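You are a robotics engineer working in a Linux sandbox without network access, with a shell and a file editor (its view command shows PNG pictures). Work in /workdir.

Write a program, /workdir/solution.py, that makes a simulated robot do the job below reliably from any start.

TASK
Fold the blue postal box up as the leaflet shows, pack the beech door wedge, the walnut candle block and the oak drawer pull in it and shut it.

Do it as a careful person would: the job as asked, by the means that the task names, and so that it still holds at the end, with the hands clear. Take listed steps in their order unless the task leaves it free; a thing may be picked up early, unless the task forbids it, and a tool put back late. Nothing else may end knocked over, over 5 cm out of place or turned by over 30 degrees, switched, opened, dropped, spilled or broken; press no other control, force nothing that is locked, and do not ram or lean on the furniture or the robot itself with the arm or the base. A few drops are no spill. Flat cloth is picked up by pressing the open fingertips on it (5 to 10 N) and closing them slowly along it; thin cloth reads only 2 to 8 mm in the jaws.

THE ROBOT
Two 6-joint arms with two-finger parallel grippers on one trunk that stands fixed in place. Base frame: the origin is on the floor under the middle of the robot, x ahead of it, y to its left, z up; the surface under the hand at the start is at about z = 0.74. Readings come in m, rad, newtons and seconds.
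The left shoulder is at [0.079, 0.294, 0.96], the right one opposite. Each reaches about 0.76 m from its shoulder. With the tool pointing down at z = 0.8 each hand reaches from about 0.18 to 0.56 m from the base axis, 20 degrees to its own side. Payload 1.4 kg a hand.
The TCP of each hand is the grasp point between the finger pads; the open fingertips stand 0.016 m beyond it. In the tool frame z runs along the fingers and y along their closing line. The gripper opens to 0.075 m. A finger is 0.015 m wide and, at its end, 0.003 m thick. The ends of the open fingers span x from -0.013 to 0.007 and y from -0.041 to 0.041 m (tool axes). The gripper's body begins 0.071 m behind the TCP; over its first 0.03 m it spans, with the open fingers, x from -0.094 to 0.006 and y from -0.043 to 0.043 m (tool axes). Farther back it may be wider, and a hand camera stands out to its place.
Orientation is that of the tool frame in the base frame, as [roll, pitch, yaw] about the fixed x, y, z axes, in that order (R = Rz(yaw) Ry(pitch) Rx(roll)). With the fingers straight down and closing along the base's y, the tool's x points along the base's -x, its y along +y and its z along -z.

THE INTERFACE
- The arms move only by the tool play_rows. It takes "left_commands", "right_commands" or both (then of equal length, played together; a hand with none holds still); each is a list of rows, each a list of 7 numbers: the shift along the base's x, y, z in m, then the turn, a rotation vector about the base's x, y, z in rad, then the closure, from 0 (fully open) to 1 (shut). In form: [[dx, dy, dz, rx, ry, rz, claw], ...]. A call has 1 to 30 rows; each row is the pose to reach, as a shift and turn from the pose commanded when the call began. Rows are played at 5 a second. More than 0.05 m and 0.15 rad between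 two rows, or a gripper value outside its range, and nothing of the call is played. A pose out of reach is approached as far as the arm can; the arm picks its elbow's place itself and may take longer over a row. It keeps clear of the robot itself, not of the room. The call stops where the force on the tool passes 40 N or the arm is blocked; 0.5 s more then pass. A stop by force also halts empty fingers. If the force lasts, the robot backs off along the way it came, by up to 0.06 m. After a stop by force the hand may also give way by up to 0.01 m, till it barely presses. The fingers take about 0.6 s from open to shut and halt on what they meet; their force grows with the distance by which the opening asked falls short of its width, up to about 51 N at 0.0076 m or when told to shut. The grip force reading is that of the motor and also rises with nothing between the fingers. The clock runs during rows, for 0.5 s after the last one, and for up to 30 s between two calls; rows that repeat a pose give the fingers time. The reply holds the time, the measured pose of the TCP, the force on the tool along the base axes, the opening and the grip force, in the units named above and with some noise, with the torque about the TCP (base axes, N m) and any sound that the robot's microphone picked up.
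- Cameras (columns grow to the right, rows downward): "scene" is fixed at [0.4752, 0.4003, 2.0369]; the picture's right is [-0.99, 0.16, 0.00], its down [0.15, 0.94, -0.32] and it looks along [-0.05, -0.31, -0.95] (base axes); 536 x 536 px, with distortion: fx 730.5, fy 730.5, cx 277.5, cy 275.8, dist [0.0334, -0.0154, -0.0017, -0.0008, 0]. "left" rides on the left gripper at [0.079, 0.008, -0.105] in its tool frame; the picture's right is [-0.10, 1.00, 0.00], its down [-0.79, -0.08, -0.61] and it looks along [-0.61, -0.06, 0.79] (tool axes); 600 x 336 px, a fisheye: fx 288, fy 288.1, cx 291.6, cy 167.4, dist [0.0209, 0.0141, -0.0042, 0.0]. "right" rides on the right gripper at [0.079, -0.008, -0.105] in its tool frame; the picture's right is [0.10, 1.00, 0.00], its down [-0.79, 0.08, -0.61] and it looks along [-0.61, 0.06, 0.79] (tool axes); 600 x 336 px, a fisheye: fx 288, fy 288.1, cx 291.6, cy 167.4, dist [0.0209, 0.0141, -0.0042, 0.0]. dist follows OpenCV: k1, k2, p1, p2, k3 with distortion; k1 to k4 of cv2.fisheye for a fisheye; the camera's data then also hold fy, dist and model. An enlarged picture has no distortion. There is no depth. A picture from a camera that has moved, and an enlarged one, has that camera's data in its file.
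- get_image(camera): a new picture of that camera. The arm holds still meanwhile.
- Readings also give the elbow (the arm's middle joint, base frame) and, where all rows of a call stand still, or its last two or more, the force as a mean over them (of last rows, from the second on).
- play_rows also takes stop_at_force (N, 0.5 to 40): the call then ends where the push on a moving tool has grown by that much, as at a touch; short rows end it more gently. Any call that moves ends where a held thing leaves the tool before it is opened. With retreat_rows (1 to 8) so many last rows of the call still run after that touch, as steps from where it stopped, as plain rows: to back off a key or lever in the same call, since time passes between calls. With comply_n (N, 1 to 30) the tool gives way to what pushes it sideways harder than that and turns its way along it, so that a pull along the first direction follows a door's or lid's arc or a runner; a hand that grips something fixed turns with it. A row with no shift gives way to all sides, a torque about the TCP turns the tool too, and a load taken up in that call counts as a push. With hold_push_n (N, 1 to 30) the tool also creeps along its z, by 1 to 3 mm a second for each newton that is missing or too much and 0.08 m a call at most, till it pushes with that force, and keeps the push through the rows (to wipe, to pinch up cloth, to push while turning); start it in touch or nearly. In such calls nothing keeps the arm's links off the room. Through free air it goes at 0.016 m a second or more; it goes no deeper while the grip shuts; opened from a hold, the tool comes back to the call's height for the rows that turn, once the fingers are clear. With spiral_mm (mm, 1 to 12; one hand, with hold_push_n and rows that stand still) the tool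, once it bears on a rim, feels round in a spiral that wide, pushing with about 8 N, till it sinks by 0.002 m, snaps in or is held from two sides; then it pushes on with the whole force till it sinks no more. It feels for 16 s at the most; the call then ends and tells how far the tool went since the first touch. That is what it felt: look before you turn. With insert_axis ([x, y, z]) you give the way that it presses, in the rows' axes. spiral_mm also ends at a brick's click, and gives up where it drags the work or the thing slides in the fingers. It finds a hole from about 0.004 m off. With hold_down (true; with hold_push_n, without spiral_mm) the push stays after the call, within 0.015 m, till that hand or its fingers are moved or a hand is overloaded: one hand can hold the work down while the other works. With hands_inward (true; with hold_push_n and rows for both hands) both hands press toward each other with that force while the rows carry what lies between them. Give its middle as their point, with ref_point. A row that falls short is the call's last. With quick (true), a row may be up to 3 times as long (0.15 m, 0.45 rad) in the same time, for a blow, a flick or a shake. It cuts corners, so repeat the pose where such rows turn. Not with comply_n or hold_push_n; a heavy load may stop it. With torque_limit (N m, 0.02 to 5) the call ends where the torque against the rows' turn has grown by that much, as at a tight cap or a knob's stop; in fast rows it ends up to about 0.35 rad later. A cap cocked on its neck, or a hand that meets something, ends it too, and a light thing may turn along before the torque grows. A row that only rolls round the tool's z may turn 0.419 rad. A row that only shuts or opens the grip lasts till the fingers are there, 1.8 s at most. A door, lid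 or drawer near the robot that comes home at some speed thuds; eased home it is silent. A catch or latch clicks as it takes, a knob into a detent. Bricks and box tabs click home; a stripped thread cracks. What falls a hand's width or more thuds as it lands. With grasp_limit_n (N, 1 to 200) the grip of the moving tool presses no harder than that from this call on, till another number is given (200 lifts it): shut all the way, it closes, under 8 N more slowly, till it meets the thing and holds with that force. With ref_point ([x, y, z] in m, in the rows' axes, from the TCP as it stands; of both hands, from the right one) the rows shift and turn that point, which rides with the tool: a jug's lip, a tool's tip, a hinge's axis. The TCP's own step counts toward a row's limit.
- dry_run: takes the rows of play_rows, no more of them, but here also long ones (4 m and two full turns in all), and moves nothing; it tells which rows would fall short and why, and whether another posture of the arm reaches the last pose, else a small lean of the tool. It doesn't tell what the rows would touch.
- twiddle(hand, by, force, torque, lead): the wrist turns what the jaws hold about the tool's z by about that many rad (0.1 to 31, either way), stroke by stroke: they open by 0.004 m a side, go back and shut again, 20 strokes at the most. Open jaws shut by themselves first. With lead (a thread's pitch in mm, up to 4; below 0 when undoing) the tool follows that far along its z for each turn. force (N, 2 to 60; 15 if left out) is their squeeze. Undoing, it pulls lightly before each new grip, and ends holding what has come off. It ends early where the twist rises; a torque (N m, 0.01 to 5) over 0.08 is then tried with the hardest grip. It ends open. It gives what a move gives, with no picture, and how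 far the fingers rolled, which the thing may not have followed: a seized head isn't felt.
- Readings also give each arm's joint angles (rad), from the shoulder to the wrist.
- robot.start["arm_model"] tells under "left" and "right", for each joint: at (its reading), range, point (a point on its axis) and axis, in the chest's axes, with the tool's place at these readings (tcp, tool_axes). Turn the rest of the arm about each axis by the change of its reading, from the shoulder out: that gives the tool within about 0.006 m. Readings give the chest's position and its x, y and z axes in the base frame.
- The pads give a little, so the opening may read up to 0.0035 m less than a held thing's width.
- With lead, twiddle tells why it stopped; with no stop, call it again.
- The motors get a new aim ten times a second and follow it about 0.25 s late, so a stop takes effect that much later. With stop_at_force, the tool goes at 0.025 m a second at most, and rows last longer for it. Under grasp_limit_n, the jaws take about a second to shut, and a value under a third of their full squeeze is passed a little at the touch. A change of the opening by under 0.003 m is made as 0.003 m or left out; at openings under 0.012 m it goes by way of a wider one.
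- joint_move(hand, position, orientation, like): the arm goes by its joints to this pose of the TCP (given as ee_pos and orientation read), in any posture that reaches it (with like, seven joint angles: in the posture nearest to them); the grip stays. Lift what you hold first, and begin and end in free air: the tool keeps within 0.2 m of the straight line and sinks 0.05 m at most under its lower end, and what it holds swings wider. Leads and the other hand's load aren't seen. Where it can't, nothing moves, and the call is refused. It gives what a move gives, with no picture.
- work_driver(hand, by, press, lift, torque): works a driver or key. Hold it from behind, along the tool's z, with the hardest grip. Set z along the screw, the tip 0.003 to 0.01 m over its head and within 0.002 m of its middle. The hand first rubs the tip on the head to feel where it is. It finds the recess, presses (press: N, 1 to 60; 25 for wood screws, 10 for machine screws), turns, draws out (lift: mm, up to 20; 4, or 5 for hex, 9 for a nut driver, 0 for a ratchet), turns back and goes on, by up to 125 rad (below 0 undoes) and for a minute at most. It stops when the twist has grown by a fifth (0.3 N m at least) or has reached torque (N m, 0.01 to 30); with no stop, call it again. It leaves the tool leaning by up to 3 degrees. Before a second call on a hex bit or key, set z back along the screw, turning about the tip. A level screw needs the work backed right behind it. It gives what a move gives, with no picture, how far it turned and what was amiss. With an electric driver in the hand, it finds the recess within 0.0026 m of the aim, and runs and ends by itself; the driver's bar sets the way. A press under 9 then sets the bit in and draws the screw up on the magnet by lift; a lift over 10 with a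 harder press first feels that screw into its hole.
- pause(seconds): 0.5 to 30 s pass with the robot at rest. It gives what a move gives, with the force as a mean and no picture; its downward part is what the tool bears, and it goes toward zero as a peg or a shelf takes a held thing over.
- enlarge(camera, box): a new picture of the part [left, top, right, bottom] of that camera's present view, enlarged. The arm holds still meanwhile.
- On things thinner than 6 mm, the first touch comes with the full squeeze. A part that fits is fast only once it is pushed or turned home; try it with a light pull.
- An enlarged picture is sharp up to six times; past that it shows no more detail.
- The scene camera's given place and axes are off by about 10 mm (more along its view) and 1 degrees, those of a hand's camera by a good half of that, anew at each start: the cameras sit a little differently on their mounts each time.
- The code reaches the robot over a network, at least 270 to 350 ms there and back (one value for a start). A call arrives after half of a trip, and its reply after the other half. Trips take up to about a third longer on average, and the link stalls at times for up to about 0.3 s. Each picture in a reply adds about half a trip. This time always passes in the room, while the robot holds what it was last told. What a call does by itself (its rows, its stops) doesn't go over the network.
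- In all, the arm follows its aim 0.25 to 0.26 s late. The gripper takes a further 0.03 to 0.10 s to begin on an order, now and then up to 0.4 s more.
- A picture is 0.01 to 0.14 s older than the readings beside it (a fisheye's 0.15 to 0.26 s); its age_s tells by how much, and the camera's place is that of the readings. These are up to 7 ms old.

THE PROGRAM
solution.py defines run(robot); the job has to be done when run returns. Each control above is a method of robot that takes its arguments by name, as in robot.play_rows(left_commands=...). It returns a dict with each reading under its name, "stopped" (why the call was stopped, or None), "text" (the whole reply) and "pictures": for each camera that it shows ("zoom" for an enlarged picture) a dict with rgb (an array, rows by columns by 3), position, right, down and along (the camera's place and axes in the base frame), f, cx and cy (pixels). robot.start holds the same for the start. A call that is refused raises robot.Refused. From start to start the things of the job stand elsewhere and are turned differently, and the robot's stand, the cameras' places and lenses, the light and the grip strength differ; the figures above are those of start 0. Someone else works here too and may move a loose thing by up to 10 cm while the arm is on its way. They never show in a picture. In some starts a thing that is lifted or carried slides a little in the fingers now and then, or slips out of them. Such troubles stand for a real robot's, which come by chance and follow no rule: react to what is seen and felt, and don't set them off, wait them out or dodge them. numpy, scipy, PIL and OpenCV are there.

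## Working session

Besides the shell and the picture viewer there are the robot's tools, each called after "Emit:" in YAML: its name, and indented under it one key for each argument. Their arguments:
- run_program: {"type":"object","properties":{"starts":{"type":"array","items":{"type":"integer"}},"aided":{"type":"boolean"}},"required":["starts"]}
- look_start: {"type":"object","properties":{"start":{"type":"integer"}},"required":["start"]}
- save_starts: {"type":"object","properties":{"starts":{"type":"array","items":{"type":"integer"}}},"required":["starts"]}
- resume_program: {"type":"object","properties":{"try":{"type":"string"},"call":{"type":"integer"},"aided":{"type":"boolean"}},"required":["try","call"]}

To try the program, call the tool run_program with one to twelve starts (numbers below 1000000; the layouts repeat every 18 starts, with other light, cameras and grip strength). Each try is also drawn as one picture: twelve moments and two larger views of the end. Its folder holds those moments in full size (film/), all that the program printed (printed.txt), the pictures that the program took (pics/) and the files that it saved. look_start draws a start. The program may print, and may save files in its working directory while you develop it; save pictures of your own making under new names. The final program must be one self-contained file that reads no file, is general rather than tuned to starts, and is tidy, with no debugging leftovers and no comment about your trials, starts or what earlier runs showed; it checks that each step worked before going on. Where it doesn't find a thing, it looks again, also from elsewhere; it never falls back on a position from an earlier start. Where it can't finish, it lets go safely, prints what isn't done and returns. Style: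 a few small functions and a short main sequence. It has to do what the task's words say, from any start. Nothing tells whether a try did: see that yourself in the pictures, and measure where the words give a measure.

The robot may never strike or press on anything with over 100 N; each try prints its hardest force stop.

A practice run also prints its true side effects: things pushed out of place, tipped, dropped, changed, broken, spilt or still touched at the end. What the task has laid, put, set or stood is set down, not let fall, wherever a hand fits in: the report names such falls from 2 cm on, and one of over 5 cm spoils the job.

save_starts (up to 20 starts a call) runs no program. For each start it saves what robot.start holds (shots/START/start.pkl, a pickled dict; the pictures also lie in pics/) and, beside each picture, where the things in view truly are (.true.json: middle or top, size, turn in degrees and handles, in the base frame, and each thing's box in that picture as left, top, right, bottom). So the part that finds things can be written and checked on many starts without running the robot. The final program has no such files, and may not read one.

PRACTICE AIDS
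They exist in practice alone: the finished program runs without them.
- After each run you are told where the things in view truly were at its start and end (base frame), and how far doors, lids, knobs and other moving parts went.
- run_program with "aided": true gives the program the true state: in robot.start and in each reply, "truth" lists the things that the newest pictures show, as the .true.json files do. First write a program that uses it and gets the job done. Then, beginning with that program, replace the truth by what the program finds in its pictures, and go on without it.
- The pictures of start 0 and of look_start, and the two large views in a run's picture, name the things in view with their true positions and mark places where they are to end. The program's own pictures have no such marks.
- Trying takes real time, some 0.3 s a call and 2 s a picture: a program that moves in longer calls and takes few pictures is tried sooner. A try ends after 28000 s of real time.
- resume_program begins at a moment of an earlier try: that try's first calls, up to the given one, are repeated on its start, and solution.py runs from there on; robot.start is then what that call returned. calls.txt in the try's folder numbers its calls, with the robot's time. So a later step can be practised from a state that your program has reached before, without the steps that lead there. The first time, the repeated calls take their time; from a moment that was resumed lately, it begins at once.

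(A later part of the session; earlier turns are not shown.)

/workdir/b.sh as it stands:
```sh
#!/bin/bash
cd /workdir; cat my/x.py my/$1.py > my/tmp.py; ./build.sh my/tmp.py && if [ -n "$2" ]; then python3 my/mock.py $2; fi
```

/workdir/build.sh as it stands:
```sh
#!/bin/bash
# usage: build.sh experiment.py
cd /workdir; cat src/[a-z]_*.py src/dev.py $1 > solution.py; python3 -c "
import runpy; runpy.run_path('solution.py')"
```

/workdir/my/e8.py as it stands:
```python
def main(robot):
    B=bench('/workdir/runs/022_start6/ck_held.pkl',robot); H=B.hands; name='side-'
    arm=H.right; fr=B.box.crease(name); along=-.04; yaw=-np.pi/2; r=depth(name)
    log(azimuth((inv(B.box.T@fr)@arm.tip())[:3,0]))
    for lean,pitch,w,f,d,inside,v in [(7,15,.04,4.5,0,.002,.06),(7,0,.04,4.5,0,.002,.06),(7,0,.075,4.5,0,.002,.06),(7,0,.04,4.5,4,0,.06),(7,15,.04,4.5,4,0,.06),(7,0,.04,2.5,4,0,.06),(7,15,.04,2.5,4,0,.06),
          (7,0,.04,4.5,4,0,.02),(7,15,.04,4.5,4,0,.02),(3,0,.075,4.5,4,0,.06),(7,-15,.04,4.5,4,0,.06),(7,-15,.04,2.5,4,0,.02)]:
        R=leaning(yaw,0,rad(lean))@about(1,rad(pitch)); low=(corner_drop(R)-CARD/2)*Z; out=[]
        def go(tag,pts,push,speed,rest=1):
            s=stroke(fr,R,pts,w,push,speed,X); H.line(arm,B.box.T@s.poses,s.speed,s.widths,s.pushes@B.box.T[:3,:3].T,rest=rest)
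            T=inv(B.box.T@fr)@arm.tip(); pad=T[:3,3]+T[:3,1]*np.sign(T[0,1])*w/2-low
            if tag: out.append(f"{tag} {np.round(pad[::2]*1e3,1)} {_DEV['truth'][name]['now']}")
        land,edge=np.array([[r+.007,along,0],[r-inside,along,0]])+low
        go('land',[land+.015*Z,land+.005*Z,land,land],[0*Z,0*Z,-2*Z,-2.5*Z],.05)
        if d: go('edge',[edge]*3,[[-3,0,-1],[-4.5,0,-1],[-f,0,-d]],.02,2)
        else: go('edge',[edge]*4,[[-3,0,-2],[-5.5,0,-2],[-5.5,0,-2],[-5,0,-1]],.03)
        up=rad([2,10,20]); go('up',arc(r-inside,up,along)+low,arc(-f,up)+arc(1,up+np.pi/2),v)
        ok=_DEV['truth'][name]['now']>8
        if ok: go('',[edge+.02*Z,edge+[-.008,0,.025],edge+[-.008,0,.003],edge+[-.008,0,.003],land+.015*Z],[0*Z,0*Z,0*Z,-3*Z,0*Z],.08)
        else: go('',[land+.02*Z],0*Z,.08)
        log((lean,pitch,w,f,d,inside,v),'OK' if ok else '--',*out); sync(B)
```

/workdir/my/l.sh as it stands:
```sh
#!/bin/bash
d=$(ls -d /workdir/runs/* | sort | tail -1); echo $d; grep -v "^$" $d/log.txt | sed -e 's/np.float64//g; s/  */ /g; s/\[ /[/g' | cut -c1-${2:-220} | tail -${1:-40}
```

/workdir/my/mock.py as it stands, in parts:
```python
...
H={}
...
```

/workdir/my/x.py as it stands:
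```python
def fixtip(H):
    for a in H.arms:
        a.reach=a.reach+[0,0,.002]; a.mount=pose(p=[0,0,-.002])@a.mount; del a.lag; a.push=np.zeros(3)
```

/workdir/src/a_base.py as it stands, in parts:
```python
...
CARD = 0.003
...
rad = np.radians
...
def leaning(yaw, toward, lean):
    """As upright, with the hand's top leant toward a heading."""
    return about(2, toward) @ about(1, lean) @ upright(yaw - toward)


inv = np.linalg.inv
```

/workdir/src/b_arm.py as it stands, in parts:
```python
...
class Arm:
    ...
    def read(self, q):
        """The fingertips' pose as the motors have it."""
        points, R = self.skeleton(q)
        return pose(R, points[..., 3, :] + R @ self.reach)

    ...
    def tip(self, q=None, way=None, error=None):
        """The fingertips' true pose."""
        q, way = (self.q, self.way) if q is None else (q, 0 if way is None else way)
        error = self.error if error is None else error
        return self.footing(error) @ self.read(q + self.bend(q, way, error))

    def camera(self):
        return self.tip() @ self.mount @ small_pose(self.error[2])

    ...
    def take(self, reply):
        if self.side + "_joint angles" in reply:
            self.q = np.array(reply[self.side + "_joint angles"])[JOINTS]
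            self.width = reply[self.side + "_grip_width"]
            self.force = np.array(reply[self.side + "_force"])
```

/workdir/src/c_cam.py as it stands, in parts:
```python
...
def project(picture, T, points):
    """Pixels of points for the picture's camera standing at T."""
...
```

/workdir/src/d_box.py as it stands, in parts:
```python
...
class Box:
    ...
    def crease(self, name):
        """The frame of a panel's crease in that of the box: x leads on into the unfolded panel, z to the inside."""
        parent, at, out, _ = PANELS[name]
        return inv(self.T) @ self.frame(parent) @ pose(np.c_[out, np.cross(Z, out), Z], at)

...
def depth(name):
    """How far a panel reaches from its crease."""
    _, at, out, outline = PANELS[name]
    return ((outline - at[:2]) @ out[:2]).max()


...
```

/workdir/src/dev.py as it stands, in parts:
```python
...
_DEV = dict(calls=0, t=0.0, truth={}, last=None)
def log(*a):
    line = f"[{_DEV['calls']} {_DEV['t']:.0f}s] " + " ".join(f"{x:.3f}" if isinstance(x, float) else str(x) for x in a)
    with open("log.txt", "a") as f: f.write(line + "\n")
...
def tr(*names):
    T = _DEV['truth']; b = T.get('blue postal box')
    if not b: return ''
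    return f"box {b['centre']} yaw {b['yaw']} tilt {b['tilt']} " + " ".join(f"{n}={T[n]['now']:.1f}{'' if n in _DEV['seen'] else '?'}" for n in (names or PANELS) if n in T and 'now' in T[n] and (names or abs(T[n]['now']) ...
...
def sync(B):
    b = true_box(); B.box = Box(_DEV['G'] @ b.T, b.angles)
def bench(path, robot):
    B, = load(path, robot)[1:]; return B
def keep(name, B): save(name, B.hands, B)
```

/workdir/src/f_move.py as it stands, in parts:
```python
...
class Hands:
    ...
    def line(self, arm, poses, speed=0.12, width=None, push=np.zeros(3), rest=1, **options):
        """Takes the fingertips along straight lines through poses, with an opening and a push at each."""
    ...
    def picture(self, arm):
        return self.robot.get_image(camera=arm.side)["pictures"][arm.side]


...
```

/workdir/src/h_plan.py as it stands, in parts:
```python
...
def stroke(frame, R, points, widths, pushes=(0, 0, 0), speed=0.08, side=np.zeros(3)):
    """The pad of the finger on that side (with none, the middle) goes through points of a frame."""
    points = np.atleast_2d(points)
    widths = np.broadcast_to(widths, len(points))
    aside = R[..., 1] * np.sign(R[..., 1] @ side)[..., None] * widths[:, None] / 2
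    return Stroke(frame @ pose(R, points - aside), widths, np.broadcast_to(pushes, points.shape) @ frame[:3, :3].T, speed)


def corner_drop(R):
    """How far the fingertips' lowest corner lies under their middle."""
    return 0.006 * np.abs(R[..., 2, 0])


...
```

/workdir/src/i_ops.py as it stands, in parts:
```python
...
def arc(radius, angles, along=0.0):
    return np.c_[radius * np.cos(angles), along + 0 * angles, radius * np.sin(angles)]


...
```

```bash
cd /workdir; my/l.sh 40 200
```

```text
/workdir/runs/025_start6
[58 133s] -1.568
[58 133s] Traceback (most recent call last):
 File "solution.py", line 885, in run
 main(robot)
 ~~~~^^^^^^^
 File "solution.py", line 932, in main
 go('land',[land+.015*Z,land+.005*Z,land,land],[0*Z,0*Z,-2*Z,-2.5*Z],.05)
 ~~^^^^^^^^^^^^^^^^^^^^^^^^^^^^^^^^^^^^^^^^^^^^^^^^^^^^^^^^^^^^^^^^^^^^^^
 File "solution.py", line 928, in go
 s=stroke(fr,R,pts,w,push,speed,X); H.line(arm,B.box.T@s.poses,s.speed,s.widths,s.pushes@B.box.T[:3,:3].T,rest=rest)
 ~~~~~~^^^^^^^^^^^^^^^^^^^^^^^^^^^^^^^^^^^^^^^^^^^^^^^^^^^^^^^^^^^^^^^^^^^^^^^^^^
 File "solution.py", line 521, in line
 raise Failed("a hand can't reach")
<run_path>.Failed: a hand can't reach
```

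```bash
cd /workdir; sed -i 's/about(1,rad(pitch))/about(1,rad(-pitch))/; s/(7,-15,.04,4.5,4,0,.06),(7,-15,.04,2.5,4,0,.02)/(7,15,.075,4.5,4,0,.06),(12,15,.04,2.5,4,0,.02)/' my/e8.py; ./b.sh e8 13 | tail -4
```

```text
[98 78s] (3, 0, 0.075, 4.5, 4, 0, 0.06) -- land [56.4 -6.7] 0.0 edge [ 18.4 -15.3] 0.0 up [17.2 10.8] 0.0
[102 86s] (7, 15, 0.075, 4.5, 4, 0, 0.06) -- land [55.6 -6.8] 0.0 edge [ 14.2 -16.4] 0.0 up [14.   9.4] 0.0
[106 94s] (12, 15, 0.04, 2.5, 4, 0, 0.02) -- land [56.6 -7. ] 0.0 edge [ 30.2 -12.6] 0.0 up [28.  15.7] 0.0
```

Emit:
resume_program:
  try: "022_start6"
  call: 58
  aided: true

```text
start 6: the program ran to its end; ended at 233 s after 48 calls; force stops 0; side effects: post box is still touched; picture: runs/026_start6/film.png
truly, at the start (base frame, m): blue postal box middle [0.357, -0.019, 0.741], turned 153.0 degrees; beech door wedge middle [0.608, 0.043, 0.754], turned 100.0 degrees; blue postal box inside top [0.356, -0.02, 0.743], turned 153.0 degrees; walnut candle block middle [0.675, -0.045, 0.754], turned 155.0 degrees; oak drawer pull middle [0.562, 0.226, 0.754], turned 47.0 degrees; blue postal box right front ear middle [0.305, 0.128, 0.741], turned to -0.0 degrees (shut 90.0, open 0.0); blue postal box front wall middle [0.405, 0.077, 0.741], turned to -0.0 degrees (shut 90.0, open 0.0); blue postal box wall top middle [0.418, 0.103, 0.741], turned to -0.0 degrees (shut 90.0, open 0.0); blue postal box right side middle [0.256, 0.032, 0.741], turned to 0.0 degrees (shut 90.0, open 0.0); blue postal box inner wall middle [0.431, 0.128, 0.741], turned to -0.0 degrees (shut 90.0, open 0.0); blue postal box back wall middle [0.308, -0.115, 0.741], turned to -0.0 degrees (shut 90.0, open 0.0); blue postal box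 lid middle [0.262, -0.206, 0.741], turned to 0.0 degrees (shut 90.0, open 0.0); blue postal box left back ear middle [0.409, -0.165, 0.741], turned to 0.0 degrees (shut 90.0, open 0.0); blue postal box left lid wing middle [0.352, -0.254, 0.741], turned to 0.0 degrees (shut 90.0, open 0.0); blue postal box right back ear middle [0.209, -0.064, 0.741], turned to 0.0 degrees (shut 90.0, open 0.0); blue postal box right lid wing middle [0.17, -0.163, 0.741], turned to 0.0 degrees (shut 90.0, open 0.0)
truly, at the end (base frame, m): blue postal box middle [0.352, -0.014, 0.741], turned 154.0 degrees; beech door wedge middle [0.608, 0.043, 0.754], turned 100.0 degrees; blue postal box inside top [0.351, -0.016, 0.743], turned 154.0 degrees; walnut candle block middle [0.675, -0.045, 0.754], turned 155.0 degrees; oak drawer pull middle [0.562, 0.226, 0.754], turned 47.0 degrees; blue postal box left side middle [0.453, -0.063, 0.742], turned to 1.1 degrees (shut 90.0, open 0.0); blue postal box left back ear middle [0.406, -0.159, 0.742], turned to 0.1 degrees (shut 90.0, open 0.0); blue postal box back wall middle [0.305, -0.111, 0.742], turned to 0.1 degrees (shut 90.0, open 0.0); blue postal box right side middle [0.251, 0.035, 0.742], turned to 0.6 degrees (shut 90.0, open 0.0); blue postal box right back ear middle [0.205, -0.061, 0.742], turned to 0.1 degrees (shut 90.0, open 0.0); blue postal box left front ear middle [0.5, 0.034, 0.742], turned to 0.0 degrees (shut 90.0, open 0.0); blue postal box lid middle [0.261, -0.202, 0.742], turned to -0.1 degrees (shut 90.0, open 0.0); blue postal box front wall middle [0.399, 0.082, 0.742], turned to -0.0 degrees (shut 90.0, open 0.0); blue postal box right lid wing middle [0.168, -0.161, 0.742], turned to 0.0 degrees (shut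 90.0, open 0.0); blue postal box right front ear middle [0.298, 0.132, 0.742], turned to -0.0 degrees (shut 90.0, open 0.0); blue postal box left lid wing middle [0.351, -0.25, 0.742], turned to 0.0 degrees (shut 90.0, open 0.0)
truly, parts that move: blue postal box right front ear turns from 90 (shut) to 0 (open) degrees: -0 at the start, -0 to -0 on the way, -0 at the end; blue postal box front wall turns from 90 (shut) to 0 (open) degrees: -0 at the start, -0 to -0 on the way, -0 at the end; blue postal box wall top turns from 90 (shut) to 0 (open) degrees: -0 at the start, -0 to -0 on the way, -0 at the end; blue postal box right side turns from 90 (shut) to 0 (open) degrees: 0 at the start, 0 to 0.6 on the way, 0.6 at the end; blue postal box inner wall turns from 90 (shut) to 0 (open) degrees: -0 at the start, -0 to -0 on the way, -0 at the end; blue postal box back wall turns from 90 (shut) to 0 (open) degrees: -0 at the start, -0 to 0.3 on the way, 0.1 at the end; blue postal box lid turns from 90 (shut) to 0 (open) degrees: 0 at the start, -0.1 to 0 on the way, -0.1 at the end; blue postal box left back ear turns from 90 (shut) to 0 (open) degrees: 0 at the start, 0 to 0.1 on the way, 0.1 at the end
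```

```bash
cd /workdir; my/l.sh 40 200
```

```text
/workdir/runs/026_start6
[58 133s] -1.568
[62 142s] (7, 15, 0.04, 4.5, 0, 0.002, 0.06) -- land [55.4 0.9] 0.0 edge [46.2 0.8] 0.0 up [19. 12.5] 0.1
[66 150s] (7, 0, 0.04, 4.5, 0, 0.002, 0.06) -- land [60.5 1. ] 0.1 edge [47.4 1.7] 0.1 up [47.1 8.8] 6.8
[70 157s] (7, 0, 0.075, 4.5, 0, 0.002, 0.06) -- land [54.9 1. ] 0.4 edge [47.8 1.4] 0.4 up [19.2 13.3] 0.1
[74 165s] (7, 0, 0.04, 4.5, 4, 0, 0.06) -- land [57.8 1.5] 0.1 edge [48.1 1.4] 0.1 up [19.8 15.8] 0.3
[78 173s] (7, 15, 0.04, 4.5, 4, 0, 0.06) -- land [55.9 0.7] 0.3 edge [47. 0.2] 0.3 up [17.7 12.4] 0.1
[82 181s] (7, 0, 0.04, 2.5, 4, 0, 0.06) -- land [59. 1.] 0.1 edge [49.2 1. ] 0.1 up [34.4 15. ] 0.6
[86 190s] (7, 15, 0.04, 2.5, 4, 0, 0.06) OK land [56.2 0.6] 0.6 edge [49.3 0.7] 0.6 up [47.5 11.1] 8.4
[90 199s] (7, 0, 0.04, 4.5, 4, 0, 0.02) -- land [60.4 1.5] -0.0 edge [47.8 0.4] -0.0 up [41.1 11.6] 0.3
[94 207s] (7, 15, 0.04, 4.5, 4, 0, 0.02) -- land [55.3 0.3] 0.3 edge [47.3 1.1] 0.3 up [17.6 15.1] 0.2
[98 216s] (3, 0, 0.075, 4.5, 4, 0, 0.06) OK land [56.8 0.6] 0.2 edge [48. 0.4] 0.2 up [47.3 9. ] 8.2
[102 224s] (7, 15, 0.075, 4.5, 4, 0, 0.06) -- land [56.4 1. ] -0.0 edge [48.1 0.4] -0.0 up [20.5 10.8] 0.0
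[106 233s] (12, 15, 0.04, 2.5, 4, 0, 0.02) -- land [60.8 1.4] 0.0 edge [49.6 1. ] -0.0 up [26.5 14.9] 1.1
```

```bash
cd /workdir; cat > my/e8.py <<'E'
def main(robot):
    B=bench('/workdir/runs/022_start6/ck_held.pkl',robot); H=B.hands; name='side-'
    arm=H.right; fr=B.box.crease(name); along=-.04; yaw=-np.pi/2; r=depth(name); w=.06
    for lean,f in [(6,4.5),(6,2)]:
        R=leaning(yaw,0,rad(lean)); low=(corner_drop(R)-CARD/2)*Z
        def go(tag,pts,push,speed,rest=1):
            s=stroke(fr,R,pts,w,push,speed,X); H.line(arm,B.box.T@s.poses,s.speed,s.widths,s.pushes@B.box.T[:3,:3].T,rest=rest)
            T=inv(B.box.T@fr)@arm.tip(); pad=T[:3,3]+T[:3,1]*np.sign(T[0,1])*w/2-low
            if tag:
                a=_DEV['truth'][name]['now']
                if pic: 
                    px=project(pic,inv(B.box.T@fr)@arm.camera(),pad+low+[0,0,.002]); H.robot.enlarge(camera='right',box=[int(px[0])-25,int(px[1])-25,int(px[0])+25,int(px[1])+25])
                log(tag,np.round(pad[::2]*1e3,1),a,_DEV['truth'][name]['now'],_DEV['truth'][name]['pivot'])
        pic=H.picture(arm)
        land,edge=np.array([[r+.007,along,0],[r,along,0]])+low
        go('land',[land+.015*Z,land+.005*Z,land,land],[0*Z,0*Z,-2*Z,-2.5*Z],.05)
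        go('edge',[edge]*3,[[-3,0,-1],[-4,0,-1],[-f,0,-1]],.02,2)
        for a in (3,6,9,13):
            up=rad([a]); go('up',arc(r,up,along)+low,arc(-f,up)+arc(.5,up+np.pi/2),.03)
        go('',[land+.02*Z],0*Z,.08); sync(B)
E
./b.sh e8 13 | tail -4
```

```text
[71 19s] up [36.7  4.1] 0.000 0.000 [0.435, -0.057, 0.741]
[72 20s] up [36.3  6.5] 0.000 0.000 [0.435, -0.057, 0.741]
[73 22s] up [35.5  9.6] 0.000 0.000 [0.435, -0.057, 0.741]
```

Emit:
resume_program:
  try: "022_start6"
  call: 58
  aided: true

```text
start 6: the program ran to its end; ended at 166 s after 28 calls; force stops 0; side effects: post box is still touched; picture: runs/027_start6/film.png
truly, at the start (base frame, m): blue postal box middle [0.357, -0.019, 0.741], turned 153.0 degrees; beech door wedge middle [0.608, 0.043, 0.754], turned 100.0 degrees; blue postal box inside top [0.356, -0.02, 0.743], turned 153.0 degrees; walnut candle block middle [0.675, -0.045, 0.754], turned 155.0 degrees; oak drawer pull middle [0.562, 0.226, 0.754], turned 47.0 degrees; blue postal box right front ear middle [0.305, 0.128, 0.741], turned to -0.0 degrees (shut 90.0, open 0.0); blue postal box front wall middle [0.405, 0.077, 0.741], turned to -0.0 degrees (shut 90.0, open 0.0); blue postal box wall top middle [0.418, 0.103, 0.741], turned to -0.0 degrees (shut 90.0, open 0.0); blue postal box right side middle [0.256, 0.032, 0.741], turned to 0.0 degrees (shut 90.0, open 0.0); blue postal box inner wall middle [0.431, 0.128, 0.741], turned to -0.0 degrees (shut 90.0, open 0.0); blue postal box back wall middle [0.308, -0.115, 0.741], turned to -0.0 degrees (shut 90.0, open 0.0); blue postal box lid middle [0.262, -0.206, 0.741], turned to 0.0 degrees (shut 90.0, open 0.0); blue postal box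 left back ear middle [0.409, -0.165, 0.741], turned to 0.0 degrees (shut 90.0, open 0.0); blue postal box left lid wing middle [0.352, -0.254, 0.741], turned to 0.0 degrees (shut 90.0, open 0.0); blue postal box right back ear middle [0.209, -0.064, 0.741], turned to 0.0 degrees (shut 90.0, open 0.0); blue postal box right lid wing middle [0.17, -0.163, 0.741], turned to 0.0 degrees (shut 90.0, open 0.0)
truly, at the end (base frame, m): blue postal box middle [0.356, -0.017, 0.741], turned 153.0 degrees; beech door wedge middle [0.608, 0.043, 0.754], turned 100.0 degrees; blue postal box inside top [0.355, -0.019, 0.743], turned 153.0 degrees; walnut candle block middle [0.675, -0.045, 0.754], turned 155.0 degrees; oak drawer pull middle [0.562, 0.226, 0.754], turned 47.0 degrees; blue postal box left side middle [0.456, -0.067, 0.742], turned to 1.0 degrees (shut 90.0, open 0.0); blue postal box left back ear middle [0.408, -0.163, 0.742], turned to 0.0 degrees (shut 90.0, open 0.0); blue postal box back wall middle [0.308, -0.113, 0.741], turned to 0.0 degrees (shut 90.0, open 0.0); blue postal box right side middle [0.256, 0.033, 0.742], turned to 0.0 degrees (shut 90.0, open 0.0); blue postal box right back ear middle [0.208, -0.063, 0.742], turned to 0.0 degrees (shut 90.0, open 0.0); blue postal box left front ear middle [0.504, 0.029, 0.742], turned to -0.0 degrees (shut 90.0, open 0.0); blue postal box lid middle [0.262, -0.204, 0.742], turned to -0.0 degrees (shut 90.0, open 0.0); blue postal box front wall middle [0.404, 0.079, 0.742], turned to -0.0 degrees (shut 90.0, open 0.0); blue postal box right lid wing middle [0.17, -0.162, 0.742], turned to 0.0 degrees (shut 90.0, open 0.0); blue postal box right front ear middle [0.304, 0.129, 0.742], turned to -0.0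 degrees (shut 90.0, open 0.0); blue postal box left lid wing middle [0.352, -0.253, 0.742], turned to 0.0 degrees (shut 90.0, open 0.0)
truly, parts that move: blue postal box right front ear turns from 90 (shut) to 0 (open) degrees: -0 at the start, -0 to -0 on the way, -0 at the end; blue postal box front wall turns from 90 (shut) to 0 (open) degrees: -0 at the start, -0 to -0 on the way, -0 at the end; blue postal box wall top turns from 90 (shut) to 0 (open) degrees: -0 at the start, -0 to -0 on the way, -0 at the end; blue postal box right side turns from 90 (shut) to 0 (open) degrees: 0 at the start, 0 to 0 on the way, 0 at the end; blue postal box inner wall turns from 90 (shut) to 0 (open) degrees: -0 at the start, -0 to -0 on the way, -0 at the end; blue postal box back wall turns from 90 (shut) to 0 (open) degrees: -0 at the start, -0 to -0 on the way, 0 at the end; blue postal box lid turns from 90 (shut) to 0 (open) degrees: 0 at the start, 0 to 0 on the way, -0 at the end; blue postal box left back ear turns from 90 (shut) to 0 (open) degrees: 0 at the start, 0 to 0 on the way, 0 at the end
```

```bash
cd /workdir; my/l.sh 40 200; cat my/z.py; python3 - <<'E'
import glob,cv2,numpy as np
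d=sorted(glob.glob('/workdir/runs/*'))[-1]
fs=sorted(glob.glob(d+'/pics/*zoom.png'))[-12:]
im=[cv2.resize(np.clip(cv2.imread(f).astype(float)*1.6,0,255).astype('uint8'),(300,300),interpolation=cv2.INTER_AREA) for f in fs]
cv2.imwrite('/workdir/my/a.png',np.vstack([np.hstack(im[:6]),np.hstack(im[6:])]))
E
```

```text
/workdir/runs/027_start6
[61 137s] land [56.8 0.8] 0.000 0.000 [0.435, -0.057, 0.741]
[63 139s] edge [47.8 1.8] 0.000 0.000 [0.434, -0.057, 0.742]
[65 142s] up [47.3 4.3] 2.700 2.800 [0.434, -0.057, 0.742]
[67 144s] up [47.5 4.8] 3.100 3.200 [0.434, -0.057, 0.742]
[69 146s] up [47.2 4.9] 3.600 3.700 [0.434, -0.057, 0.742]
[71 148s] up [47.3 5.7] 4.000 4.100 [0.434, -0.056, 0.742]
[75 153s] land [57.4 1.2] 0.700 0.700 [0.434, -0.056, 0.741]
[77 155s] edge [49.2 1.3] 0.700 0.700 [0.434, -0.056, 0.742]
[79 158s] up [48.6 4.3] 1.800 1.800 [0.434, -0.056, 0.741]
[81 160s] up [48.1 4.8] 1.400 1.400 [0.434, -0.056, 0.741]
[83 162s] up [41.4 6.6] 1.000 1.000 [0.433, -0.056, 0.741]
[85 164s] up [42. 10.3] 1.000 1.000 [0.433, -0.056, 0.741]
import cv2,glob,sys,numpy as np
d=sys.argv[1] if len(sys.argv)>1 and sys.argv[1]!='-' else sorted(glob.glob('runs/*'))[-1]
pat=sys.argv[2] if len(sys.argv)>2 else 'zoom'
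f=sorted(glob.glob(f'{d}/pics/*{pat}*.png')); f=[x for x in f if '/000_' not in x]
if len(sys.argv)>3: f=eval('f['+sys.argv[3]+']')
W=int(sys.argv[4]) if len(sys.argv)>4 else 400
ims=[cv2.imread(x) for x in f]; ims=[cv2.putText(cv2.resize(i,(W,int(W*i.shape[0]/i.shape[1])),interpolation=cv2.INTER_AREA),x.split('/')[-1][:-4],(4,16),0,.5,(0,255,255)) for i,x in zip(ims,f)]
h=max(i.shape[0] for i in ims); ims=[np.pad(i,((0,h-i.shape[0]),(0,0),(0,0))) for i in ims]
n=min(len(ims),max(1,1600//W)); ims+=[0*ims[0]]*(-len(ims)%n)
cv2.imwrite('my/a.png',np.vstack([np.hstack(ims[i:i+n]) for i in range(0,len(ims),n)]))
```

View /workdir/my/a.png

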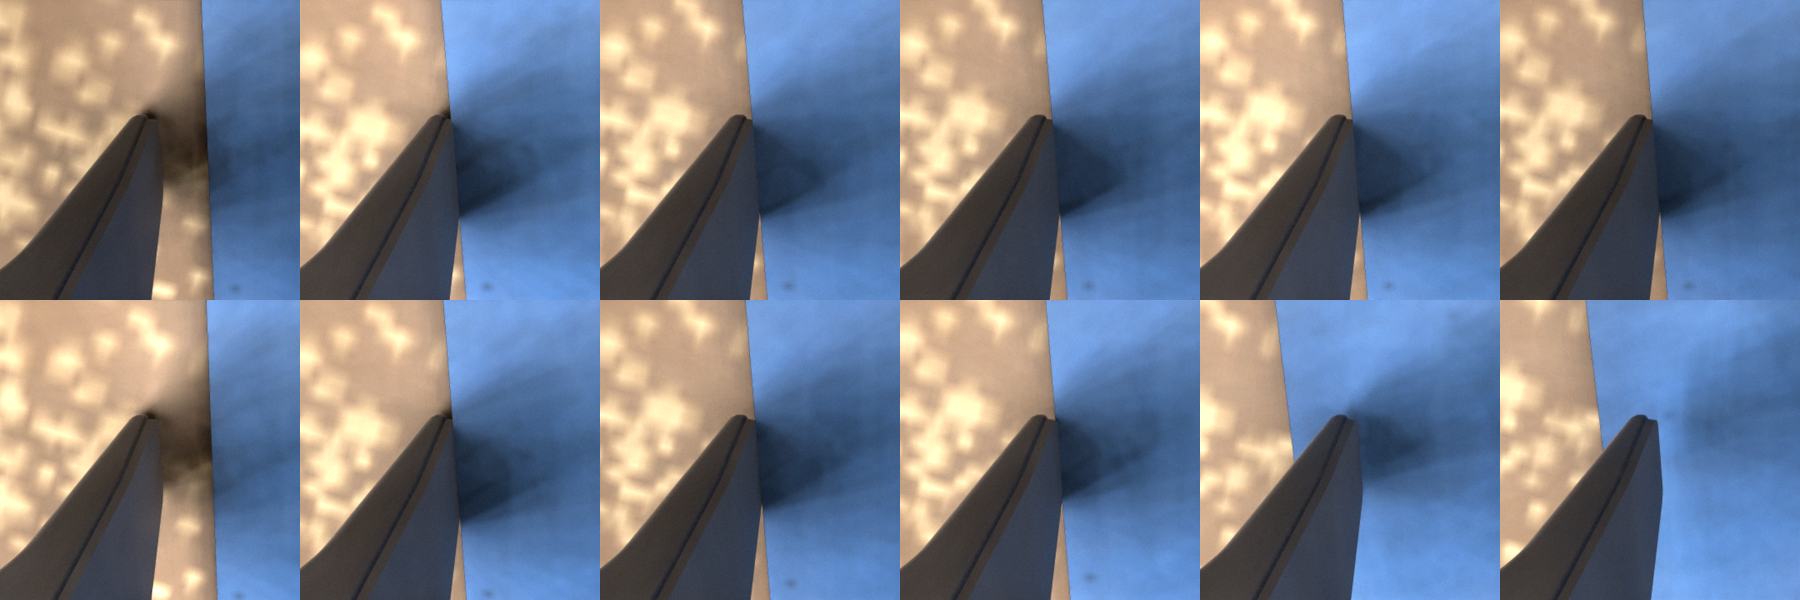

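```bash
cd /workdir; cat > my/e8.py <<'E'
def main(robot):
    B=bench('/workdir/runs/022_start6/ck_held.pkl',robot); H=B.hands; name='side-'
    arm=H.right; fr=B.box.crease(name); along=-.04; yaw=-np.pi/2; r=depth(name); w=.04; W=(B.box.T@fr)[:3,:3]
    R=leaning(yaw,0,rad(5)); low=(corner_drop(R)-CARD/2)*Z
    def go(tag,pts,push,speed,rest=1):
        s=stroke(fr,R,pts,w,push,speed,X); H.line(arm,B.box.T@s.poses,s.speed,s.widths,s.pushes@B.box.T[:3,:3].T,rest=rest)
        T=inv(B.box.T@fr)@arm.tip(); pad=T[:3,3]+T[:3,1]*np.sign(T[0,1])*w/2-low
        if tag: log(tag,np.round(pad[::2]*1e3,1),_DEV['truth'][name]['now'],'F',(arm.force@W)[::2],'e',np.round((arm.aim-arm.q)*1e3))
    land,edge=np.array([[r+.007,along,0],[r,along,0]])+low
    over=rad([70,90,110,130,150,165]); behind=arc(r-.009,over,along)+arc(CARD/2,over-np.pi/2)
    def sweep():
        go('',arc(r,rad([55]),along),0*Z,.06)
        for a,p in zip(over,behind): go('%.0f'%np.degrees(a),[p],0*Z,.04,3)
    sweep(); go('',[behind[2]+.02*Z,land+.05*Z],0*Z,.08)
    for f in (7,10,13):
        H.line(H.left,[H.left.tip(H.left.goal)],push=W@[f/2,0,-18],rest=2)
        go('land',[land+.015*Z,land+.005*Z,land,land],[0*Z,0*Z,-2*Z,-2.5*Z],.05)
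        go('edge',[edge]*3,[[-3,0,-1],[-5,0,-1],[-f,0,-1]],.02,2)
        for aa in ([2,10],[20],[30],[45]):
            up=rad(aa); go('up',arc(r,up,along)+low,arc(-f,up)+arc(1.5,up+np.pi/2),.04)
            if _DEV['truth'][name]['now']<1.5: break
        else: break
        go('',[land+.02*Z],0*Z,.08); sync(B)
    sweep(); go('back',[behind[2]+.02*Z,land+.05*Z],0*Z,.08); log(tr())
E
./b.sh e8 13 | tail -4
```

```text
[88 58s] 165 [-40.1  13.8] 0.000 F [0. 0.] e [  8.  24.  12. -12. -13.  13.]
[89 61s] back [58.  50.1] 0.000 F [0. 0.] e [ -8.  26. -18.  12.  13. -13.]
[89 61s] box [0.357, -0.018, 0.741] yaw 153.0 tilt 0 
```

Emit:
resume_program:
  try: "022_start6"
  call: 58
  aided: true

```text
start 6: the program ran to its end; ended at 196 s after 31 calls; force stops 0; side effects: post box is still touched; picture: runs/028_start6/film.png
truly, at the start (base frame, m): blue postal box middle [0.357, -0.019, 0.741], turned 153.0 degrees; beech door wedge middle [0.608, 0.043, 0.754], turned 100.0 degrees; blue postal box inside top [0.356, -0.02, 0.743], turned 153.0 degrees; walnut candle block middle [0.675, -0.045, 0.754], turned 155.0 degrees; oak drawer pull middle [0.562, 0.226, 0.754], turned 47.0 degrees; blue postal box right front ear middle [0.305, 0.128, 0.741], turned to -0.0 degrees (shut 90.0, open 0.0); blue postal box front wall middle [0.405, 0.077, 0.741], turned to -0.0 degrees (shut 90.0, open 0.0); blue postal box wall top middle [0.418, 0.103, 0.741], turned to -0.0 degrees (shut 90.0, open 0.0); blue postal box right side middle [0.256, 0.032, 0.741], turned to 0.0 degrees (shut 90.0, open 0.0); blue postal box inner wall middle [0.431, 0.128, 0.741], turned to -0.0 degrees (shut 90.0, open 0.0); blue postal box back wall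 middle [0.308, -0.115, 0.741], turned to -0.0 degrees (shut 90.0, open 0.0); blue postal box lid middle [0.262, -0.206, 0.741], turned to 0.0 degrees (shut 90.0, open 0.0); blue postal box left back ear middle [0.409, -0.165, 0.741], turned to 0.0 degrees (shut 90.0, open 0.0); blue postal box left lid wing middle [0.352, -0.254, 0.741], turned to 0.0 degrees (shut 90.0, open 0.0); blue postal box right back ear middle [0.209, -0.064, 0.741], turned to 0.0 degrees (shut 90.0, open 0.0); blue postal box right lid wing middle [0.17, -0.163, 0.741], turned to 0.0 degrees (shut 90.0, open 0.0)
truly, at the end (base frame, m): blue postal box middle [0.355, -0.018, 0.741], turned 153.0 degrees; beech door wedge middle [0.608, 0.043, 0.754], turned 100.0 degrees; blue postal box inside top [0.354, -0.019, 0.743], turned 153.0 degrees; walnut candle block middle [0.675, -0.045, 0.754], turned 155.0 degrees; oak drawer pull middle [0.562, 0.226, 0.754], turned 47.0 degrees; blue postal box left side middle [0.455, -0.069, 0.743], turned to 2.2 degrees (shut 90.0, open 0.0); blue postal box back wall middle [0.306, -0.113, 0.741], turned to 0.1 degrees (shut 90.0, open 0.0); blue postal box right side middle [0.256, 0.033, 0.742], turned to 0.1 degrees (shut 90.0, open 0.0); blue postal box right back ear middle [0.207, -0.062, 0.742], turned to 0.1 degrees (shut 90.0, open 0.0); blue postal box left back ear middle [0.406, -0.164, 0.742], turned to 0.0 degrees (shut 90.0, open 0.0); blue postal box left front ear middle [0.504, 0.026, 0.743], turned to -0.0 degrees (shut 90.0, open 0.0); blue postal box lid middle [0.259, -0.204, 0.742], turned to -0.1 degrees (shut 90.0, open 0.0); blue postal box front wall middle [0.404, 0.077, 0.742], turned to -0.0 degrees (shut 90.0, open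 0.0); blue postal box right lid wing middle [0.168, -0.16, 0.742], turned to 0.0 degrees (shut 90.0, open 0.0); blue postal box right front ear middle [0.305, 0.129, 0.742], turned to -0.0 degrees (shut 90.0, open 0.0); blue postal box left lid wing middle [0.348, -0.253, 0.742], turned to 0.0 degrees (shut 90.0, open 0.0)
truly, parts that move: blue postal box right front ear turns from 90 (shut) to 0 (open) degrees: -0 at the start, -0 to -0 on the way, -0 at the end; blue postal box front wall turns from 90 (shut) to 0 (open) degrees: -0 at the start, -0 to -0 on the way, -0 at the end; blue postal box wall top turns from 90 (shut) to 0 (open) degrees: -0 at the start, -0 to -0 on the way, -0 at the end; blue postal box right side turns from 90 (shut) to 0 (open) degrees: 0 at the start, 0 to 0.1 on the way, 0.1 at the end; blue postal box inner wall turns from 90 (shut) to 0 (open) degrees: -0 at the start, -0 to -0 on the way, -0 at the end; blue postal box back wall turns from 90 (shut) to 0 (open) degrees: -0 at the start, -0 to 0.1 on the way, 0.1 at the end; blue postal box lid turns from 90 (shut) to 0 (open) degrees: 0 at the start, -0.1 to 0 on the way, -0.1 at the end; blue postal box left back ear turns from 90 (shut) to 0 (open) degrees: 0 at the start, 0 to 0 on the way, 0 at the end
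```

```bash
cd /workdir; my/l.sh 50 200
```

```text
/workdir/runs/028_start6
[60 138s] 70 [14.7 39.1] 0.000 F [4.894 -2.3 ] e [8. -33. 8. -10. -10. 12.]
[61 140s] 90 [1.4 42.4] 0.000 F [6.446 -1.7 ] e [10. -35. 14. -12. -10. 12.]
[62 142s] 110 [-12.8 39.6] 0.000 F [5.107 -1.6 ] e [10. -37. 15. -11. -11. 11.]
[63 144s] 130 [-26. 33.1] 0.000 F [5.064 -1.4 ] e [9. -37. 15. -12. -12. 12.]
[64 146s] 150 [-34.6 23.7] 0.000 F [1.518 2.5 ] e [12. 20. 18. -19. -11. 19.]
[65 148s] 165 [-41.1 12.3] 0.000 F [1.52 2.1 ] e [8. 20. 12. -12. -11. 10.]
[68 155s] land [57.6 0.9] 0.000 F [-4.277 7.2 ] e [-7. 42. 15. -31. 8. -12.]
[69 158s] edge [46.4 1.3] 0.000 F [12.174 -0.7 ] e [33. -12. 25. 78. -94. 34.]
[70 159s] up [46.2 5.2] 3.700 F [6.577 -4.3 ] e [35. -31. -7. 117. -97. 38.]
[71 160s] up [45.5 9.8] 8.400 F [12.714 -5. ] e [37. -33. 26. 122. -96. 41.]
[72 162s] up [45.1 12.1] 11.400 F [13.027 -5.1 ] e [42. -41. 29. 125. -93. 45.]
[73 164s] up [-3.8 21.6] 0.000 F [4.881 -3.3 ] e [-1. -39. 15. 13. -15. 13.]
[76 169s] land [58.1 1.2] 0.000 F [0.128 7.8 ] e [-4. 40. 19. -35. 10. 7.]
[77 171s] edge [45.3 1.7] 0.000 F [12.154 -1.6 ] e [44. -9. 37. 115. -140. 46.]
[78 173s] up [44.7 6.4] 5.200 F [10.547 -3.9 ] e [46. -29. 16. 138. -142. 48.]
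[79 174s] up [43.6 9.5] 8.800 F [15.751 -3.4 ] e [48. -24. 33. 152. -140. 50.]
[80 176s] up [43.4 12.6] 11.700 F [16.511 -4.5 ] e [52. -28. 37. 149. -134. 54.]
[81 178s] up [41.3 16.3] 16.700 F [16.514 -4. ] e [55. -34. 38. 142. -120. 57.]
[83 182s] 70 [16. 39.6] 2.200 F [6.267 -2. ] e [11. -40. 22. -19. -10. 11.]
[84 184s] 90 [1.4 42.1] 2.200 F [5.689 -1.6 ] e [9. -38. 16. -15. -12. 12.]
[85 186s] 110 [-13.6 39.9] 2.200 F [4.568 -1.3 ] e [8. -36. 13. -11. -12. 9.]
[86 188s] 130 [-25.9 33.6] 2.200 F [5.376 -1.1 ] e [9. -33. 11. -11. -13. 12.]
[87 190s] 150 [-35.2 24. ] 2.200 F [1.073 2.5 ] e [9. 22. 17. -17. -13. 15.]
[88 192s] 165 [-40.7 14.2] 2.200 F [1.249 3.1 ] e [7. 23. 16. -18. -12. 13.]
[89 195s] back [59. 49.2] 2.200 F [-7.828 0.7 ] e [-7. 28. -26. 21. 10. -12.]
[89 195s] box [0.355, -0.018, 0.741] yaw 153.0 tilt 0 side-=2.2
```

```bash
cd /workdir; python3 - <<'E'
s=open('my/e8.py').read()
a=s.index("    sweep(); go('',[behind")
s=s[:a]+'''    for f in (10,10,12):
        H.line(H.left,[H.left.tip(H.left.goal)],push=W@[f/2,0,-18],rest=2)
        go('land',[land+.015*Z,land+.005*Z,land,land],[0*Z,0*Z,-2*Z,-2.5*Z],.05)
        go('edge',[edge]*3,[[-3,0,-1],[-5,0,-1],[-f,0,-1]],.02,2)
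        for aa,t in (([2,10],[1.5,4]),([20],[5]),([30],[5]),([40],[5]),([50],[5])):
            up=rad(aa); go('up',arc(r-.004,up,along)+low,arc(-f,up)+arc(np.array(t),up+np.pi/2),.04)
            if _DEV['truth'][name]['now']<aa[-1]/2.5: break
        else: break
        go('off',[land+.02*Z],0*Z,.08); sync(B)
    H.line(H.left,[H.left.tip(H.left.goal)],push=W@[0,0,-18],rest=2)
    for a,p in zip(over,behind): go('%.0f'%np.degrees(a),[p],arc(2,np.array([a+np.pi/2])),.04,3)
    go('back',[behind[2]+.02*Z,land+.05*Z],0*Z,.08); log(tr())
'''
open('my/e8.py','w').write(s)
E
./b.sh e8 13 | tail -3
```

```text
[81 45s] back [58.  50.1] 0.000 F [0. 0.] e [ -8.  26. -18.  12.  13. -13.]
[81 45s] box [0.357, -0.018, 0.741] yaw 153.0 tilt 0 
```

Emit:
resume_program:
  try: "022_start6"
  call: 58
  aided: true

```text
start 6: the program ran to its end; ended at 166 s after 16 calls; force stops 0; side effects: post box is still touched; picture: runs/029_start6/film.png
truly, at the start (base frame, m): blue postal box middle [0.357, -0.019, 0.741], turned 153.0 degrees; beech door wedge middle [0.608, 0.043, 0.754], turned 100.0 degrees; blue postal box inside top [0.356, -0.02, 0.743], turned 153.0 degrees; walnut candle block middle [0.675, -0.045, 0.754], turned 155.0 degrees; oak drawer pull middle [0.562, 0.226, 0.754], turned 47.0 degrees; blue postal box right front ear middle [0.305, 0.128, 0.741], turned to -0.0 degrees (shut 90.0, open 0.0); blue postal box front wall middle [0.405, 0.077, 0.741], turned to -0.0 degrees (shut 90.0, open 0.0); blue postal box wall top middle [0.418, 0.103, 0.741], turned to -0.0 degrees (shut 90.0, open 0.0); blue postal box right side middle [0.256, 0.032, 0.741], turned to 0.0 degrees (shut 90.0, open 0.0); blue postal box inner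 wall middle [0.431, 0.128, 0.741], turned to -0.0 degrees (shut 90.0, open 0.0); blue postal box back wall middle [0.308, -0.115, 0.741], turned to -0.0 degrees (shut 90.0, open 0.0); blue postal box lid middle [0.262, -0.206, 0.741], turned to 0.0 degrees (shut 90.0, open 0.0); blue postal box left back ear middle [0.409, -0.165, 0.741], turned to 0.0 degrees (shut 90.0, open 0.0); blue postal box left lid wing middle [0.352, -0.254, 0.741], turned to 0.0 degrees (shut 90.0, open 0.0); blue postal box right back ear middle [0.209, -0.064, 0.741], turned to 0.0 degrees (shut 90.0, open 0.0); blue postal box right lid wing middle [0.17, -0.163, 0.741], turned to 0.0 degrees (shut 90.0, open 0.0)
truly, at the end (base frame, m): blue postal box middle [0.353, -0.016, 0.741], turned 153.0 degrees; beech door wedge middle [0.608, 0.043, 0.754], turned 100.0 degrees; blue postal box inside top [0.352, -0.017, 0.743], turned 153.0 degrees; walnut candle block middle [0.675, -0.045, 0.754], turned 155.0 degrees; oak drawer pull middle [0.562, 0.226, 0.754], turned 47.0 degrees; blue postal box left side middle [0.453, -0.066, 0.746], turned to 9.6 degrees (shut 90.0, open 0.0); blue postal box back wall middle [0.305, -0.111, 0.741], turned to 0.1 degrees (shut 90.0, open 0.0); blue postal box right side middle [0.253, 0.035, 0.742], turned to 0.2 degrees (shut 90.0, open 0.0); blue postal box right back ear middle [0.205, -0.061, 0.742], turned to 0.2 degrees (shut 90.0, open 0.0); blue postal box left back ear middle [0.405, -0.161, 0.746], turned to 0.0 degrees (shut 90.0, open 0.0); blue postal box left front ear middle [0.501, 0.031, 0.746], turned to -0.0 degrees (shut 90.0, open 0.0); blue postal box lid middle [0.259, -0.203, 0.742], turned to -0.1 degrees (shut 90.0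, open 0.0); blue postal box front wall middle [0.401, 0.08, 0.742], turned to 0.2 degrees (shut 90.0, open 0.0); blue postal box right lid wing middle [0.167, -0.16, 0.742], turned to 0.0 degrees (shut 90.0, open 0.0); blue postal box right front ear middle [0.301, 0.131, 0.742], turned to -0.0 degrees (shut 90.0, open 0.0); blue postal box left lid wing middle [0.349, -0.251, 0.742], turned to 0.0 degrees (shut 90.0, open 0.0)
truly, parts that move: blue postal box right front ear turns from 90 (shut) to 0 (open) degrees: -0 at the start, -0 to -0 on the way, -0 at the end; blue postal box front wall turns from 90 (shut) to 0 (open) degrees: -0 at the start, -0 to 0.2 on the way, 0.2 at the end; blue postal box wall top turns from 90 (shut) to 0 (open) degrees: -0 at the start, -0 to -0 on the way, -0 at the end; blue postal box right side turns from 90 (shut) to 0 (open) degrees: 0 at the start, 0 to 0.2 on the way, 0.2 at the end; blue postal box inner wall turns from 90 (shut) to 0 (open) degrees: -0 at the start, -0 to -0 on the way, -0 at the end; blue postal box back wall turns from 90 (shut) to 0 (open) degrees: -0 at the start, -0 to 0.1 on the way, 0.1 at the end; blue postal box lid turns from 90 (shut) to 0 (open) degrees: 0 at the start, -0.1 to 0 on the way, -0.1 at the end; blue postal box left back ear turns from 90 (shut) to 0 (open) degrees: 0 at the start, 0 to 0 on the way, 0 at the end
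```

```bash
cd /workdir; my/l.sh 50 200
```

```text
/workdir/runs/029_start6
[60 138s] land [56.5 1. ] 0.000 F [3.022 6.9 ] e [5. 37. 24. -38. 3. 8.]
[61 140s] edge [45.4 1.1] 0.000 F [12.764 -1.5 ] e [46. -12. 40. 111. -140. 45.]
[62 142s] up [44.3 9.2] 8.500 F [16.298 -3.7 ] e [54. -26. 32. 167. -148. 58.]
[63 143s] up [42.8 13. ] 12.200 F [14.695 -3.9 ] e [56. -29. 33. 184. -157. 58.]
[64 145s] up [40.7 16.9] 16.900 F [16.475 -3.4 ] e [59. -26. 33. 185. -159. 61.]
[65 146s] up [38.4 21.9] 22.900 F [16.479 -3.2 ] e [62. -21. 37. 177. -156. 64.]
[66 148s] up [34.7 26.8] 30.200 F [16.301 -1.5 ] e [63. -18. 46. 157. -149. 64.]
[68 152s] 70 [-6.3 40.7] 9.600 F [2.784 -1.2 ] e [-7. -32. 13. -14. 12. 5.]
[69 154s] 90 [-14.9 40.9] 9.600 F [6.269 -3. ] e [9. -36. 15. -12. 10. 11.]
[70 156s] 110 [-28.9 36.8] 9.600 F [4.932 -1.6 ] e [9. -35. 11. -12. 10. 14.]
[71 158s] 130 [-39.3 29.8] 9.600 F [5.465 -2.1 ] e [9. -36. 18. -14. 13. 9.]
[72 160s] 150 [-45.2 18.3] 9.600 F [1.521 2.6 ] e [9. 20. 15. -15. 7. 10.]
[73 162s] 165 [-47.8 5.9] 9.600 F [0.936 1.6 ] e [10. 16. 13. -14. 11. 13.]
[74 165s] back [59.9 50.3] 9.600 F [-7.654 -0.2 ] e [-7. 27. -20. 18. 9. -14.]
[74 165s] box [0.353, -0.016, 0.741] yaw 153.0 tilt 0 side-=9.6
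```

```bash
cd /workdir; cat > my/e8.py <<'E'
def main(robot):
    B=bench('/workdir/runs/022_start6/ck_held.pkl',robot); H=B.hands; name='side-'
    arm=H.right; fr=B.box.crease(name); along=-.04; yaw=-np.pi/2; r=depth(name); w=.04; W=(B.box.T@fr)[:3,:3]
    R=leaning(yaw,0,rad(5)); low=(corner_drop(R)-CARD/2)*Z; off=np.zeros(3)
    def go(tag,pts,push,speed,rest=1,servo=0):
        s=stroke(fr,R,np.array(pts)+off*(servo>0),w,push,speed,X); H.line(arm,B.box.T@s.poses,s.speed,s.widths,s.pushes@B.box.T[:3,:3].T,rest=rest)
        T=inv(B.box.T@fr)@arm.tip(); pad=T[:3,3]+T[:3,1]*np.sign(T[0,1])*w/2
        if tag: log(tag,np.round(pad[::2]*1e3,1),'err',np.round((pad-pts[-1])[::2]*1e3,1),_DEV['truth'][name]['now'],'F',(arm.force@W)[::2],'off',np.round(off[::2]*1e3),_DEV['truth'][name]['pivot'])
        off[:]+=servo*(pts[-1]-pad)
    land,edge=np.array([[r+.007,along,0],[r,along,0]])+low
    def under(a):
        a=rad(np.atleast_1d(a)); k=np.interp(a,rad([60,90]),[0,1])[:,None]
        return (1-k)*(arc(r,a,along)+arc(CARD/2,a-np.pi/2)-np.outer(np.interp(a,rad([0,10,60]),[0,.006,.009]),Z))+k*(arc(r-.009,a,along)+arc(CARD/2,a-np.pi/2))
    def force(a,t=5.5):
        a=rad(np.atleast_1d(a)); return arc(-np.interp(a,rad([10,30,55,75]),[6.5,5,2,0]),a)+arc(t,a+np.pi/2)
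    f=10
    H.line(H.left,[H.left.tip(H.left.goal)],push=W@[4,0,-18],rest=2)
    go('land',[land+.015*Z,land+.005*Z,land,land],[0*Z,0*Z,-2*Z,-2.5*Z],.05)
    go('edge',[edge]*3,[[-3,0,-1],[-5,0,-1],[-f,0,-1]],.02,1)
    up=rad([2,10,25,42]); go('up',arc(r-.004,up,along)+low,arc(-f,up*.7)+arc(np.array([1.5,4,5,5]),up*.7+np.pi/2),.04)
    go('down',[land+.02*Z,land+.003*Z,land+.001*Z],0*Z,.06)
    go('in',[edge+.001*Z]*2,[[-2,0,0],[-6,0,0]],.03)
    def bend(A,hold=0,tag=''):
        off[:]=0
        for k,a in enumerate(A): go('%d'%a,under(a),force(a,5.5 if k or a<30 else 2),.05,1,.6)
        if hold: H.take(H.robot.pause(seconds=hold)); go('held',under(a),force(a),.05,1,.6)
        go('',under(np.linspace(a-10,30,5)),0*Z,.07); go('rest',[land+.015*Z],0*Z,.07); sync(B)
    bend([20,35,50,70,90])
    keep('w90',B)
    bend([45,60,75,90])
    bend([45,60,75,90],25)
    bend([50,70,90,110,130,150,165])
    keep('w165',B)
E
./b.sh e8 13 | tail -3
```

```text
[94 60s] rest [58.  13.6] err [0.1 0.1] 0.000 F [0. 0.] off [15. 13.] [0.435, -0.057, 0.741]
[94 60s] CHECKPOINT w165 call 94
```

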